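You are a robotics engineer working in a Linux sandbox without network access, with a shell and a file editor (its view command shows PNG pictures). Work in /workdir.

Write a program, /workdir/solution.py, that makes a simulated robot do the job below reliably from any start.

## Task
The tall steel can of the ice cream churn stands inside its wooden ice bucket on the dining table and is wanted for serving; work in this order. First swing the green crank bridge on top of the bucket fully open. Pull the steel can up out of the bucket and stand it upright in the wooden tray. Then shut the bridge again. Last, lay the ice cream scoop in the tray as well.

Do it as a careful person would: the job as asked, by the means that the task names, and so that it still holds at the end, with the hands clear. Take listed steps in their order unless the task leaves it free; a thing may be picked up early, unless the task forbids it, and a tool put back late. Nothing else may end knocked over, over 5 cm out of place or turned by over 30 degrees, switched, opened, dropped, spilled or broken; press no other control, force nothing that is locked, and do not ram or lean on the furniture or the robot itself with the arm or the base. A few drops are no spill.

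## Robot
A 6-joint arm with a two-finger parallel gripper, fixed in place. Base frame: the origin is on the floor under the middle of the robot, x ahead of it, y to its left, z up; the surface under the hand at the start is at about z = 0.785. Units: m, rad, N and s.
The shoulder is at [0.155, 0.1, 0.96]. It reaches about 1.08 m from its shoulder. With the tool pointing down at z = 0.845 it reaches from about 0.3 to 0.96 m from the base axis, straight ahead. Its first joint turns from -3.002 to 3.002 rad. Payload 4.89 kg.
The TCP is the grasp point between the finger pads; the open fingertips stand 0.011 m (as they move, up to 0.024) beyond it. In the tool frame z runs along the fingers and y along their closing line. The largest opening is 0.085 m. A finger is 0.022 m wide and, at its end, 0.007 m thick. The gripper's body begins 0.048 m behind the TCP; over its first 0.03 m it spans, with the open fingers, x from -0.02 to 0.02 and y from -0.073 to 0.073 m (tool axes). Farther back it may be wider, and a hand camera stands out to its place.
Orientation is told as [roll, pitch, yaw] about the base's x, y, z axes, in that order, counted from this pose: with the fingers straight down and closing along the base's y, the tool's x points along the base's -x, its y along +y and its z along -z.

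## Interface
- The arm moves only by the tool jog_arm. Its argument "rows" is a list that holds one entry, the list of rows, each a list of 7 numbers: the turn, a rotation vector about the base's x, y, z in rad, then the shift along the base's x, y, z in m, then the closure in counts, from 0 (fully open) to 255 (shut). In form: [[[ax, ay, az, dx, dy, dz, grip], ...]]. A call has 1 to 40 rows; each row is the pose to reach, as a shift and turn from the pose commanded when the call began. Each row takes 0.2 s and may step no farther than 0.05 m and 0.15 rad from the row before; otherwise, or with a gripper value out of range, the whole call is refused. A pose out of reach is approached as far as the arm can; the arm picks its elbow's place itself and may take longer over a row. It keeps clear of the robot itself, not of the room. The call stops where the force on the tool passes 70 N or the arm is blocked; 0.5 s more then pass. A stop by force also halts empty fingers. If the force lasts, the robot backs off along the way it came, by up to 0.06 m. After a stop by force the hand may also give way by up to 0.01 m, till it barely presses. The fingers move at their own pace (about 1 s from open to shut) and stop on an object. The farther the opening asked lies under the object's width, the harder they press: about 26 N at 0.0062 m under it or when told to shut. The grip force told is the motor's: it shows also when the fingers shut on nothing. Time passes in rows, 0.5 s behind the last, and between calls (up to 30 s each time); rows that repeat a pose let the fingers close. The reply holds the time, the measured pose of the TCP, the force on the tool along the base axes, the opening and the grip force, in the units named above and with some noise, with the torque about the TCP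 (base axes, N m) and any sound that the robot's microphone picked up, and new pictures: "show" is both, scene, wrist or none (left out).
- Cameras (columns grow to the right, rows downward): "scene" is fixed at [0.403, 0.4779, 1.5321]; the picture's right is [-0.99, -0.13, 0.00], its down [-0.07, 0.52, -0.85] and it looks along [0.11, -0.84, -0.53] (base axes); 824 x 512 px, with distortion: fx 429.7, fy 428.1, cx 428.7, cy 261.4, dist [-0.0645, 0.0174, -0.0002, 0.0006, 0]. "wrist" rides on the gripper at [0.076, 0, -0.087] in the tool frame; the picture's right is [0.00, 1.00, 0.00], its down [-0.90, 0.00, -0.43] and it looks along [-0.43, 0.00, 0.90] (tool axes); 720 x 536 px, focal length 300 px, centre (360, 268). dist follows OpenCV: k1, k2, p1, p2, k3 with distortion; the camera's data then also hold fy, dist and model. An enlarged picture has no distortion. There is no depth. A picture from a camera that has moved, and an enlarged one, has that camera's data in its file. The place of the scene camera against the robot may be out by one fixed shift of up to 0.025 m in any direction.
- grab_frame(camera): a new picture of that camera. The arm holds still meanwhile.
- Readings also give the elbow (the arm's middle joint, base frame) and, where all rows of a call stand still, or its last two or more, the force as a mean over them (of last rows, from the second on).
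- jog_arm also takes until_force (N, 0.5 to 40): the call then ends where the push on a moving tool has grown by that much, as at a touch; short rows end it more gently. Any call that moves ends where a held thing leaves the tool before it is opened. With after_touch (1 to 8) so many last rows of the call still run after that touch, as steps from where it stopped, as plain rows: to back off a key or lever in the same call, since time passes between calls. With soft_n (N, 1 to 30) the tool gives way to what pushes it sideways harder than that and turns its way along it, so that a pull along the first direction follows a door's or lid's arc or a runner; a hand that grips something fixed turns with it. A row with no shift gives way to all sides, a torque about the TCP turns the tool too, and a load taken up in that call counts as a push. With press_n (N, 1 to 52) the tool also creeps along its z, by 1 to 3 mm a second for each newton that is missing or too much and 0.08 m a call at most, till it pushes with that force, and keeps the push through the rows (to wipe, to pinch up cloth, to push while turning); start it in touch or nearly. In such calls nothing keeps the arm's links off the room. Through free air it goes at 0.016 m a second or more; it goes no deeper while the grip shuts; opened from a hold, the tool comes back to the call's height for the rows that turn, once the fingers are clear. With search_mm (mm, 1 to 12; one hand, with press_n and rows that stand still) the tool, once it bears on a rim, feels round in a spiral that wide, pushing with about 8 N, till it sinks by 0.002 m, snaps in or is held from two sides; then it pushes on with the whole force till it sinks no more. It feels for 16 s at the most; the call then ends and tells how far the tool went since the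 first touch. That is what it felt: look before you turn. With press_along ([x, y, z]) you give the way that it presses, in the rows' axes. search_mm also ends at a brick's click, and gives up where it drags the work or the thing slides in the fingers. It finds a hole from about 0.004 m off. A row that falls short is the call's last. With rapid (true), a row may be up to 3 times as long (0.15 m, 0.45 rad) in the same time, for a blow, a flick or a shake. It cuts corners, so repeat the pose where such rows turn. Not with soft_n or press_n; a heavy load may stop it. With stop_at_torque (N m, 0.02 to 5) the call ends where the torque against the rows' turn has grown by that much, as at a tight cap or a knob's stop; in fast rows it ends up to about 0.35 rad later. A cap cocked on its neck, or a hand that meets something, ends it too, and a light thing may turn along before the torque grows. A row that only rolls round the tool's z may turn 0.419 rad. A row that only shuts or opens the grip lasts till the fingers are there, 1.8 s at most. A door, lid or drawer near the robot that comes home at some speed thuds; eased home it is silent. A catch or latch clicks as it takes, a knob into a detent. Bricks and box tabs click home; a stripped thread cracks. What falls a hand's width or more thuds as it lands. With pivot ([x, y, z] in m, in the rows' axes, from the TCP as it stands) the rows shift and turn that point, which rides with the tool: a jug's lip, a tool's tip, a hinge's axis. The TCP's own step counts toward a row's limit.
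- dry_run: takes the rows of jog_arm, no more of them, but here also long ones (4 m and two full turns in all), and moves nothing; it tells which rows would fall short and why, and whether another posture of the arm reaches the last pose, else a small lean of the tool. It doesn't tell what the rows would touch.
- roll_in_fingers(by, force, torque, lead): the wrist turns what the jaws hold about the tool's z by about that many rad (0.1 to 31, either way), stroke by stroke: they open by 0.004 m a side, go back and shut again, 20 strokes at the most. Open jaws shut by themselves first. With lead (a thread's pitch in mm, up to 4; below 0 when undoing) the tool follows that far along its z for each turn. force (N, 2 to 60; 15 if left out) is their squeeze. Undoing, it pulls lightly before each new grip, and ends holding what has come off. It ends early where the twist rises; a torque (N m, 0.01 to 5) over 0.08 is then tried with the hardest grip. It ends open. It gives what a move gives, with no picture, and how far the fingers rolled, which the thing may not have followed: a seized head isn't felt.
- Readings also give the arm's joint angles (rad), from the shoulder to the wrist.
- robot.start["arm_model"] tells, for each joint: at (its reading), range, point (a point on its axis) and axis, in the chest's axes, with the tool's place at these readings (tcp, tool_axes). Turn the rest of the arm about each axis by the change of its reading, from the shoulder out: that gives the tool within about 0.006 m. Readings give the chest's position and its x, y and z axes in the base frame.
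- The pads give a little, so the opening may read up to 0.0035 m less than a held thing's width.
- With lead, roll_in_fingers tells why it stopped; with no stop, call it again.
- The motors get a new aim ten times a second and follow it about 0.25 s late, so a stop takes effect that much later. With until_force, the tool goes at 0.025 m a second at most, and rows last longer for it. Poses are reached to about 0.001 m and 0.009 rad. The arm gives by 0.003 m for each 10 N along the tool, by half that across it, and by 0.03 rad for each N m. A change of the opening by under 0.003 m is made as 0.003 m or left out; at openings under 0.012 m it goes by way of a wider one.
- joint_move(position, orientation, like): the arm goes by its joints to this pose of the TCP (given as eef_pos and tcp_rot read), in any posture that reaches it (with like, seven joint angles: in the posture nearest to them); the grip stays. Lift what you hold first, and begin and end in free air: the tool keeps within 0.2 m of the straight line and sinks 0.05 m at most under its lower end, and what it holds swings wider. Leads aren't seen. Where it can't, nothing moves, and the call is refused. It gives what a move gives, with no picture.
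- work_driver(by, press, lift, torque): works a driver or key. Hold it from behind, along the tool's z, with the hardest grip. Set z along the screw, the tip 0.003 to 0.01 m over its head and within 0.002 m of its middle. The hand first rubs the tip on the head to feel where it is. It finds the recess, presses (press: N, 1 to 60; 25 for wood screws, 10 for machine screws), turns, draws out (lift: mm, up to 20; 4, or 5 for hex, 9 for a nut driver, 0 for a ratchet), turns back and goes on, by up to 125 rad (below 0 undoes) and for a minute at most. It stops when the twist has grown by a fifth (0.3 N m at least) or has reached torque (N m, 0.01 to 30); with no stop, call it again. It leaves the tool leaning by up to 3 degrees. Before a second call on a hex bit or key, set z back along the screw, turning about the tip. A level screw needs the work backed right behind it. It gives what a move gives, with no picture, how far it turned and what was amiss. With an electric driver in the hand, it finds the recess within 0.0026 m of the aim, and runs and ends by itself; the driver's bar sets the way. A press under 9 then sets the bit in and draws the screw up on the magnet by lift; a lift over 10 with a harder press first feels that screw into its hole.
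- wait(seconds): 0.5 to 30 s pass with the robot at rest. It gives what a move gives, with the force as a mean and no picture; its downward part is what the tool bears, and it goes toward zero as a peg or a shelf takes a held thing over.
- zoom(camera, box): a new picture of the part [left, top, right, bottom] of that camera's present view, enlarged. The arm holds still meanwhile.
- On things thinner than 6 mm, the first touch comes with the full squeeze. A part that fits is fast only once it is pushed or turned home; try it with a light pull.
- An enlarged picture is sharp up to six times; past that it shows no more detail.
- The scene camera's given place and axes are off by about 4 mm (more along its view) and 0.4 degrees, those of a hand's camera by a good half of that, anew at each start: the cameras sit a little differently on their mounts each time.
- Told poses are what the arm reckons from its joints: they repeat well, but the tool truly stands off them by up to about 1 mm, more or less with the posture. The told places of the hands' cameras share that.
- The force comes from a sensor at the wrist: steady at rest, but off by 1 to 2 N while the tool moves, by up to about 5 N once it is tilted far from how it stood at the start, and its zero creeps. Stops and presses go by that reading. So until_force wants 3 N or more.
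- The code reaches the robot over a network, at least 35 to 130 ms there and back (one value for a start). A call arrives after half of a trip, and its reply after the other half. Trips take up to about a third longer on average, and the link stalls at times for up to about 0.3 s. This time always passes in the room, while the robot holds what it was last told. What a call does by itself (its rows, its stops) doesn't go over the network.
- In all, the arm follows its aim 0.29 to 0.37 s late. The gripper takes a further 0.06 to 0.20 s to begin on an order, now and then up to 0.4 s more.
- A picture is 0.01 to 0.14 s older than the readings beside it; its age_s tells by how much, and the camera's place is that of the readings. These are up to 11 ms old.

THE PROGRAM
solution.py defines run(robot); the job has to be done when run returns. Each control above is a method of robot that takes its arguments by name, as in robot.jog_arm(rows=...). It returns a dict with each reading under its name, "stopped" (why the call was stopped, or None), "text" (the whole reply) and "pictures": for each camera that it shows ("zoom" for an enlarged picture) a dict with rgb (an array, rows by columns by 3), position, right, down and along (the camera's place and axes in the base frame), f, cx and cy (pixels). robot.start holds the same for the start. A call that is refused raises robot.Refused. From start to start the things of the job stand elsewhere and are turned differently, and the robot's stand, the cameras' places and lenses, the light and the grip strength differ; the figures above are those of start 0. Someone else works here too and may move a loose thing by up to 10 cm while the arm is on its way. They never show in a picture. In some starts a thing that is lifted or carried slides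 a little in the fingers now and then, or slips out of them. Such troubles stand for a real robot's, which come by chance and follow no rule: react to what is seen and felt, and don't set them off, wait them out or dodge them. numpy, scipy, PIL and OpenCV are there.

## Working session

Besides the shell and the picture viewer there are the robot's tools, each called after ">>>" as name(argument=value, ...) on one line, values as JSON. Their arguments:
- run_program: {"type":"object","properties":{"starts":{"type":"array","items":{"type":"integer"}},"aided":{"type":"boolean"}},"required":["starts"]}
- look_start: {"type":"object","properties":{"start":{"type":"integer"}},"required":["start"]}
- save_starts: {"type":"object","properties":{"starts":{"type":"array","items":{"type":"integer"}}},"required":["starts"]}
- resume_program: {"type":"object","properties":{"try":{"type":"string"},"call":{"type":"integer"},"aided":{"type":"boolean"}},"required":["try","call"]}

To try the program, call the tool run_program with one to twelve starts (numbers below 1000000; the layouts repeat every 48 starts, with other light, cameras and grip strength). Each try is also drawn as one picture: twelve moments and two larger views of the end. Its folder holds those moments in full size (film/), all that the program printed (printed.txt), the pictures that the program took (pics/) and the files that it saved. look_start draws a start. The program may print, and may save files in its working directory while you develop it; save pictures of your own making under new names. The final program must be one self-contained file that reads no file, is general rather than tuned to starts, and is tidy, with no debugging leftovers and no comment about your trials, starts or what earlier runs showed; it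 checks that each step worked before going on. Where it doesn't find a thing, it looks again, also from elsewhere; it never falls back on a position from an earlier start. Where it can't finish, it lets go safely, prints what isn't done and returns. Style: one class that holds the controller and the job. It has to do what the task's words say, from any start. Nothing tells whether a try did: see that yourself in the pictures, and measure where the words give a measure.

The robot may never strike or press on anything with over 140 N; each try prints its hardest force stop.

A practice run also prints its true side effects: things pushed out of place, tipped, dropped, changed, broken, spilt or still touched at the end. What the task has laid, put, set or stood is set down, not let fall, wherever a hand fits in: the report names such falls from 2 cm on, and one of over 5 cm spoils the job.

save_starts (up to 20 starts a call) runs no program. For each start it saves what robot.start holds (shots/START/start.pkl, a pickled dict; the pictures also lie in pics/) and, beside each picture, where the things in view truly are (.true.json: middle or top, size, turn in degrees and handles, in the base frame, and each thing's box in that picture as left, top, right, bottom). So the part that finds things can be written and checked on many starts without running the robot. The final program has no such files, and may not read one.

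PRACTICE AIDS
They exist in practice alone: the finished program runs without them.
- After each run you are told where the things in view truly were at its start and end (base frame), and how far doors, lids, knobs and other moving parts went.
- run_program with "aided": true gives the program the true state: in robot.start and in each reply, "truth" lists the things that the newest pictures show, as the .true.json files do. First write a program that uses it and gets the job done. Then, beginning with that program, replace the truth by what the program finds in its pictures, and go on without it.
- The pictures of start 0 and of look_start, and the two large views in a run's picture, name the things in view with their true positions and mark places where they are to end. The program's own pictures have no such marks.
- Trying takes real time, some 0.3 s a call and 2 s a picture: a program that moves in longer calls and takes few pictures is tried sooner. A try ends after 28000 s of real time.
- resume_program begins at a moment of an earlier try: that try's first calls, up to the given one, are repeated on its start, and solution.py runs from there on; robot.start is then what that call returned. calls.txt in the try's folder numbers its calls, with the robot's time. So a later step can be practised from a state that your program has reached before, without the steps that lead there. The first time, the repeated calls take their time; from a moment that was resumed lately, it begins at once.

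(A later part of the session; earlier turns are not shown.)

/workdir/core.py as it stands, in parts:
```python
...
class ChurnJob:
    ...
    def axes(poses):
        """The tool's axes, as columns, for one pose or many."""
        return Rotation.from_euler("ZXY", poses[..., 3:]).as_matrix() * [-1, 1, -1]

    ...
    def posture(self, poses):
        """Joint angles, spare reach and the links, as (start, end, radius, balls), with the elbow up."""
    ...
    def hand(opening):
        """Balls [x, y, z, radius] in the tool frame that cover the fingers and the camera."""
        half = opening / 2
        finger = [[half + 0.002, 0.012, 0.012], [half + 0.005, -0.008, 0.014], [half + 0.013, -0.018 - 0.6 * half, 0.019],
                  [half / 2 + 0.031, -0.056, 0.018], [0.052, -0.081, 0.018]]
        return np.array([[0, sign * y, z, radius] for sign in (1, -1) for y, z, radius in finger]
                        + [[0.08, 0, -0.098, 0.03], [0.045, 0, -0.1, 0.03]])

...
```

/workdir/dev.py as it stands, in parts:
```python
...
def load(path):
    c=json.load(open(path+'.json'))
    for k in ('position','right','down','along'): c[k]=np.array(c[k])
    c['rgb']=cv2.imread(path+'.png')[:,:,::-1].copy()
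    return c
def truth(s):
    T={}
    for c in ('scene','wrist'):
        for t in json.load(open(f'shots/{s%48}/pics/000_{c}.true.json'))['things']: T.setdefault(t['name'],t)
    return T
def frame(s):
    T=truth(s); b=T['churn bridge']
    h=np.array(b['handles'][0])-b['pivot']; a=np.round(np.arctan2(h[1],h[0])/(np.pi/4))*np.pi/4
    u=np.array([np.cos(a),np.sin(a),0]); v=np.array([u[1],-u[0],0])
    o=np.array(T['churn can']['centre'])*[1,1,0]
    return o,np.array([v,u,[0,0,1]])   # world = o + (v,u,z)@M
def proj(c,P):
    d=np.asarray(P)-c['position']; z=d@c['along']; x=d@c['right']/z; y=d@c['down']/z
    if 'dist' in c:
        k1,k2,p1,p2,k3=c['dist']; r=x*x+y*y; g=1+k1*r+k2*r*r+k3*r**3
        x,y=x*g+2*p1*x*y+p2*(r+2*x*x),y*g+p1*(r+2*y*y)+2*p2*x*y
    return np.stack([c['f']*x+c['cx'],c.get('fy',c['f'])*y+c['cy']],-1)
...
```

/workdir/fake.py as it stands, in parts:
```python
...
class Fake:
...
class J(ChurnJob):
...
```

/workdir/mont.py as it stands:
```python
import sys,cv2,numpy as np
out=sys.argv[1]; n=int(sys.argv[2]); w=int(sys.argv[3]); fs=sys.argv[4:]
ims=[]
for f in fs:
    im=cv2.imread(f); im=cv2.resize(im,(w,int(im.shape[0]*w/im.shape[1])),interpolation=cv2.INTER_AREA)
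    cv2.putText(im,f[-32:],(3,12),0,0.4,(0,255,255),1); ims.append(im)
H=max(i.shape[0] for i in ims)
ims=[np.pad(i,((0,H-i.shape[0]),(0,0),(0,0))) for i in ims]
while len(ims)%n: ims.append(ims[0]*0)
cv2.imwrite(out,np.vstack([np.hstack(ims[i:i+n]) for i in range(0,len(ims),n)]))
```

```bash
cd /workdir; cat > t2.py <<'EOF'
from fake import *
import re
r=Fake(0); j=J(r)
D=pickle.load(open('runs/013_start0/dry.pkl','rb'))
print([t[:300] for p,t in D if 'every' not in t][:2])
ok=[];bad=[]
for path,t in D:
    q,sp,links=j.posture(path)
    b=j.hand(0.062); h=path[:,None,:3]+b[:,:3]@j.axes(path).transpose(0,2,1)
    pts=np.concatenate([j.shoulder+np.linspace(a,e,c,axis=1) for a,e,_,c in links[:4]],1); rad=np.concatenate([np.full(c,r) for _,_,r,c in links[:4]])
    d=(np.linalg.norm(h[:,:,None]-pts[:,None],axis=-1)-rad-b[:,3:])
    k=20
    if 'every' not in t:
        k=int(re.search(r'rows? (\d+)',t).group(1))-1
        bad.append((round(d[k].min(),3),*map(int,np.unravel_index(d[k].argmin(),d[k].shape)),q[k,3:].round(2).tolist()))
    i=d[:k].min((1,2)).argmin(); ok.append((round(d[i].min(),3),*map(int,np.unravel_index(d[i].argmin(),d[i].shape))))
print(len(bad)); 
for b in sorted(bad)[::-1][:25]: print(b)
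print(np.array(sorted(ok))[::8])
EOF
python t2.py
```

```text
["would fall short: row 20 (row 20: the arm would meet the robot's body; short by 0.004 m and 0.035 rad; no clear posture reaches the last pose from here; it does with the tool turned by [-0.244, 0.07, -0.035] rad about the base axes)", "would fall short: row 19, 20 (row 19: the arm would meet the robot's body; short by 0.011 m and 0.105 rad; no clear posture reaches the last pose from here; it does with the tool turned by [0.0, -0.07, 0.244] rad about the base axes)"]
16
(np.float64(0.023), 4, 22, [2.17, 2.62, -1.9])
(np.float64(0.022), 4, 22, [2.06, 2.63, -1.92])
(np.float64(0.021), 4, 22, [2.41, 2.62, -2.09])
(np.float64(0.018), 4, 22, [2.72, 2.66, -2.0])
(np.float64(0.018), 4, 22, [1.61, 2.73, -1.66])
(np.float64(0.017), 4, 22, [2.4, 2.69, -1.88])
(np.float64(0.017), 4, 22, [1.83, 2.67, -1.98])
(np.float64(0.017), 4, 22, [1.79, 2.66, -2.01])
(np.float64(0.015), 4, 22, [2.28, 2.68, -2.02])
(np.float64(0.015), 4, 22, [1.98, 2.76, -1.63])
(np.float64(0.015), 4, 22, [1.72, 2.74, -1.7])
(np.float64(0.014), 4, 22, [1.78, 2.73, -1.82])
(np.float64(0.013), 4, 22, [1.39, 2.76, -1.76])
(np.float64(0.012), 4, 22, [1.96, 2.72, -2.04])
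(np.float64(0.009), 4, 22, [2.45, 2.87, -1.5])
(np.float64(0.007), 4, 22, [1.54, 2.84, -1.64])
[[-0.049 10.    20.   ]
 [-0.037 10.    19.   ]
 [-0.034 10.    18.   ]
 [-0.03  10.    22.   ]
 [-0.026 10.    20.   ]
 [-0.022 10.    22.   ]
 [-0.019 10.    22.   ]
 [-0.015 10.    22.   ]
 [-0.012 10.    22.   ]
 [-0.008 10.    22.   ]
 [-0.005 10.    19.   ]
 [-0.001 10.    21.   ]
 [ 0.003 10.    20.   ]
 [ 0.007 10.    22.   ]
 [ 0.009 10.    20.   ]
 [ 0.011 10.    20.   ]
 [ 0.012 10.    19.   ]
 [ 0.015 10.    18.   ]
 [ 0.016 10.    22.   ]
 [ 0.018 10.    18.   ]
 [ 0.021 10.    19.   ]
 [ 0.022 10.    22.   ]
 [ 0.023 10.    22.   ]
 [ 0.026 10.    18.   ]
 [ 0.027 10.    20.   ]
 [ 0.029 10.    20.   ]
 [ 0.03  10.    22.   ]
 [ 0.033 10.    22.   ]
 [ 0.035 10.    22.   ]
 [ 0.038 10.    22.   ]
 [ 0.04  10.    18.   ]
 [ 0.042 10.    19.   ]
 [ 0.044 10.    18.   ]]
```

```bash
cd /workdir; cat > t3.py <<'EOF'
import dev,cv2,numpy as np
np.set_printoptions(precision=2,suppress=True,linewidth=200)
ims=[]
for s in list(range(48))+[48,49,59,60,82]:
    c=dev.load(f'shots/{s}/pics/000_wrist'); o,M=dev.frame(s); T=dev.truth(s)
    def col(P):
        q=dev.proj(c,o+np.array(P)@M).round().astype(int); ok=(q[:,0]>=0)&(q[:,0]<720)&(q[:,1]>=0)&(q[:,1]<310)
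        return np.median(c['rgb'][q[ok,1],q[ok,0]],0) if ok.any() else np.zeros(3)
    bar=col([[0,u,0.999] for u in np.linspace(-0.13,-0.04,10)]); tray=col([[v,u,0.794] for v in (0.3,0.36,0.42) for u in (-0.15,-0.2,-0.25)]); tab=col([[v,u,0.785] for v in (0.3,0.36,0.42,0.5) for u in (-0.03,0,0.03,-0.37)])
    print(s,bar,np.log((bar[1]+8)/(bar[[0,2]]+8)),'tray',tray,'table',tab,np.log((tray+8)/(tab+8)))
EOF
python t3.py
```

```text
0 [36.5 57.  36.5] [0.38 0.38] tray [179.  96.  28.] table [62.  24.   7.5] [0.98 1.18 0.84]
1 [39.5 53.  30. ] [0.25 0.47] tray [0. 0. 0.] table [0. 0. 0.] [0. 0. 0.]
2 [26.  38.5 23. ] [0.31 0.41] tray [0. 0. 0.] table [0. 0. 0.] [0. 0. 0.]
3 [35. 53. 33.] [0.35 0.4 ] tray [182. 116.  39.] table [101.   53.5  20. ] [0.56 0.7  0.52]
4 [40. 69. 41.] [0.47 0.45] tray [0. 0. 0.] table [63.5 25.5  8.5] [-2.19 -1.43 -0.72]
5 [20. 38. 27.] [0.5  0.27] tray [0. 0. 0.] table [0. 0. 0.] [0. 0. 0.]
6 [0. 0. 0.] [0. 0.] tray [0. 0. 0.] table [0. 0. 0.] [0. 0. 0.]
7 [38. 62. 42.] [0.42 0.34] tray [0. 0. 0.] table [0. 0. 0.] [0. 0. 0.]
8 [26.5 45.5 29.5] [0.44 0.36] tray [0. 0. 0.] table [0. 0. 0.] [0. 0. 0.]
9 [34.  49.  29.5] [0.31 0.42] tray [0. 0. 0.] table [0. 0. 0.] [0. 0. 0.]
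10 [27.  51.  33.5] [0.52 0.35] tray [155.  94.  31.] table [54. 24.  5.] [0.97 1.16 1.1 ]
11 [26.5 46.5 29. ] [0.46 0.39] tray [168.  111.   39.5] table [60. 29. 10.] [0.95 1.17 0.97]
12 [0. 0. 0.] [0. 0.] tray [196. 122.  41.] table [58.5 25.5  7. ] [1.12 1.36 1.18]
13 [36. 58. 35.] [0.41 0.43] tray [0. 0. 0.] table [0. 0. 0.] [0. 0. 0.]
14 [0. 0. 0.] [0. 0.] tray [0. 0. 0.] table [0. 0. 0.] [0. 0. 0.]
15 [40.  61.5 37.5] [0.37 0.42] tray [0. 0. 0.] table [88.5 44.  10.5] [-2.49 -1.87 -0.84]
16 [40.  68.  46.5] [0.46 0.33] tray [0. 0. 0.] table [0. 0. 0.] [0. 0. 0.]
17 [26.5 45.5 27. ] [0.44 0.42] tray [151.  83.  25.] table [74.5 37.5 13.5] [0.66 0.69 0.43]
18 [33.5 65.  43. ] [0.56 0.36] tray [172. 112.  40.] table [50.5 22.   5. ] [1.12 1.39 1.31]
19 [37.5 62.5 39. ] [0.44 0.41] tray [0. 0. 0.] table [91.  45.5 13.5] [-2.52 -1.9  -0.99]
20 [0. 0. 0.] [0. 0.] tray [0. 0. 0.] table [0. 0. 0.] [0. 0. 0.]
21 [35.5 58.  33. ] [0.42 0.48] tray [0. 0. 0.] table [0. 0. 0.] [0. 0. 0.]
22 [32.  43.5 25. ] [0.25 0.45] tray [0. 0. 0.] table [0. 0. 0.] [0. 0. 0.]
23 [60.  87.5 56.5] [0.34 0.39] tray [255. 197.  74.] table [145.5  78.5  33. ] [0.54 0.86 0.69]
24 [27.5 48.5 32. ] [0.46 0.35] tray [0. 0. 0.] table [0. 0. 0.] [0. 0. 0.]
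25 [26.  43.5 25. ] [0.42 0.45] tray [170. 101.  34.] table [95. 45. 11.] [0.55 0.72 0.79]
26 [26.  40.5 25.5] [0.36 0.37] tray [0. 0. 0.] table [0. 0. 0.] [0. 0. 0.]
27 [28.5 41.5 24. ] [0.3  0.44] tray [149.  79.  22.] table [61. 25.  5.] [0.82 0.97 0.84]
28 [22.  39.5 26. ] [0.46 0.33] tray [122.  66.  19.] table [56. 27.  7.] [0.71 0.75 0.59]
29 [41.5 58.  34. ] [0.29 0.45] tray [179. 109.  35.] table [98.  49.  16.5] [0.57 0.72 0.56]
30 [33.  50.5 30. ] [0.36 0.43] tray [180. 121.  40.] table [84.5 42.  11.5] [0.71 0.95 0.9 ]
31 [50.5 79.5 48. ] [0.4  0.45] tray [0. 0. 0.] table [0. 0. 0.] [0. 0. 0.]
32 [31.5 51.  31.5] [0.4 0.4] tray [0. 0. 0.] table [0. 0. 0.] [0. 0. 0.]
33 [0. 0. 0.] [0. 0.] tray [0. 0. 0.] table [0. 0. 0.] [0. 0. 0.]
34 [21. 30. 19.] [0.27 0.34] tray [0. 0. 0.] table [0. 0. 0.] [0. 0. 0.]
35 [21. 34. 18.] [0.37 0.48] tray [144.5  82.   22. ] table [47.5 19.   3. ] [1.01 1.2  1.  ]
36 [29. 48. 32.] [0.41 0.34] tray [167. 109.  39.] table [92.5 50.  19. ] [0.55 0.7  0.55]
37 [36.5 53.5 29.5] [0.32 0.49] tray [0. 0. 0.] table [0. 0. 0.] [0. 0. 0.]
38 [38.5 61.  36.5] [0.39 0.44] tray [0. 0. 0.] table [0. 0. 0.] [0. 0. 0.]
39 [46.  60.5 32.5] [0.24 0.53] tray [204. 120.  38.] table [85.  34.5  3.5] [0.82 1.1  1.39]
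40 [38.  60.5 39. ] [0.4  0.38] tray [0. 0. 0.] table [112.  73.  38.] [-2.71 -2.32 -1.75]
41 [0. 0. 0.] [0. 0.] tray [0. 0. 0.] table [0. 0. 0.] [0. 0. 0.]
42 [35.5 57.  35. ] [0.4  0.41] tray [0. 0. 0.] table [0. 0. 0.] [0. 0. 0.]
43 [24. 45. 26.] [0.5  0.44] tray [124.  62.  12.] table [32.5 10.5  3. ] [1.18 1.33 0.6 ]
44 [28.  51.  29.5] [0.49 0.45] tray [131.  68.  18.] table [53.  23.   8.5] [0.82 0.9  0.45]
45 [28.  42.  27.5] [0.33 0.34] tray [146.  82.  25.] table [73. 36. 12.] [0.64 0.72 0.5 ]
46 [32.  48.5 29. ] [0.35 0.42] tray [0. 0. 0.] table [77.5 40.5 13. ] [-2.37 -1.8  -0.97]
47 [35.  55.  34.5] [0.38 0.39] tray [0. 0. 0.] table [0. 0. 0.] [0. 0. 0.]
48 [33.5 52.  30.5] [0.37 0.44] tray [213. 133.  46.] table [119.5  57.   19.5] [0.55 0.77 0.67]
49 [34.5 50.5 32.5] [0.32 0.37] tray [0. 0. 0.] table [0. 0. 0.] [0. 0. 0.]
59 [31.5 50.  33.5] [0.38 0.33] tray [180. 109.  43.] table [68.  33.  11.5] [0.91 1.05 0.96]
60 [28.5 43.5 26. ] [0.34 0.42] tray [173.  97.  29.] table [63. 26.  7.] [0.94 1.13 0.9 ]
82 [0. 0. 0.] [0. 0.] tray [0. 0. 0.] table [0. 0. 0.] [0. 0. 0.]
```

```bash
cd /workdir; python mont.py m1.png 4 480 $(ls runs/011_start36/pics/*wrist.png | head -21 | tail -20)
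```

```text
(no output)
```

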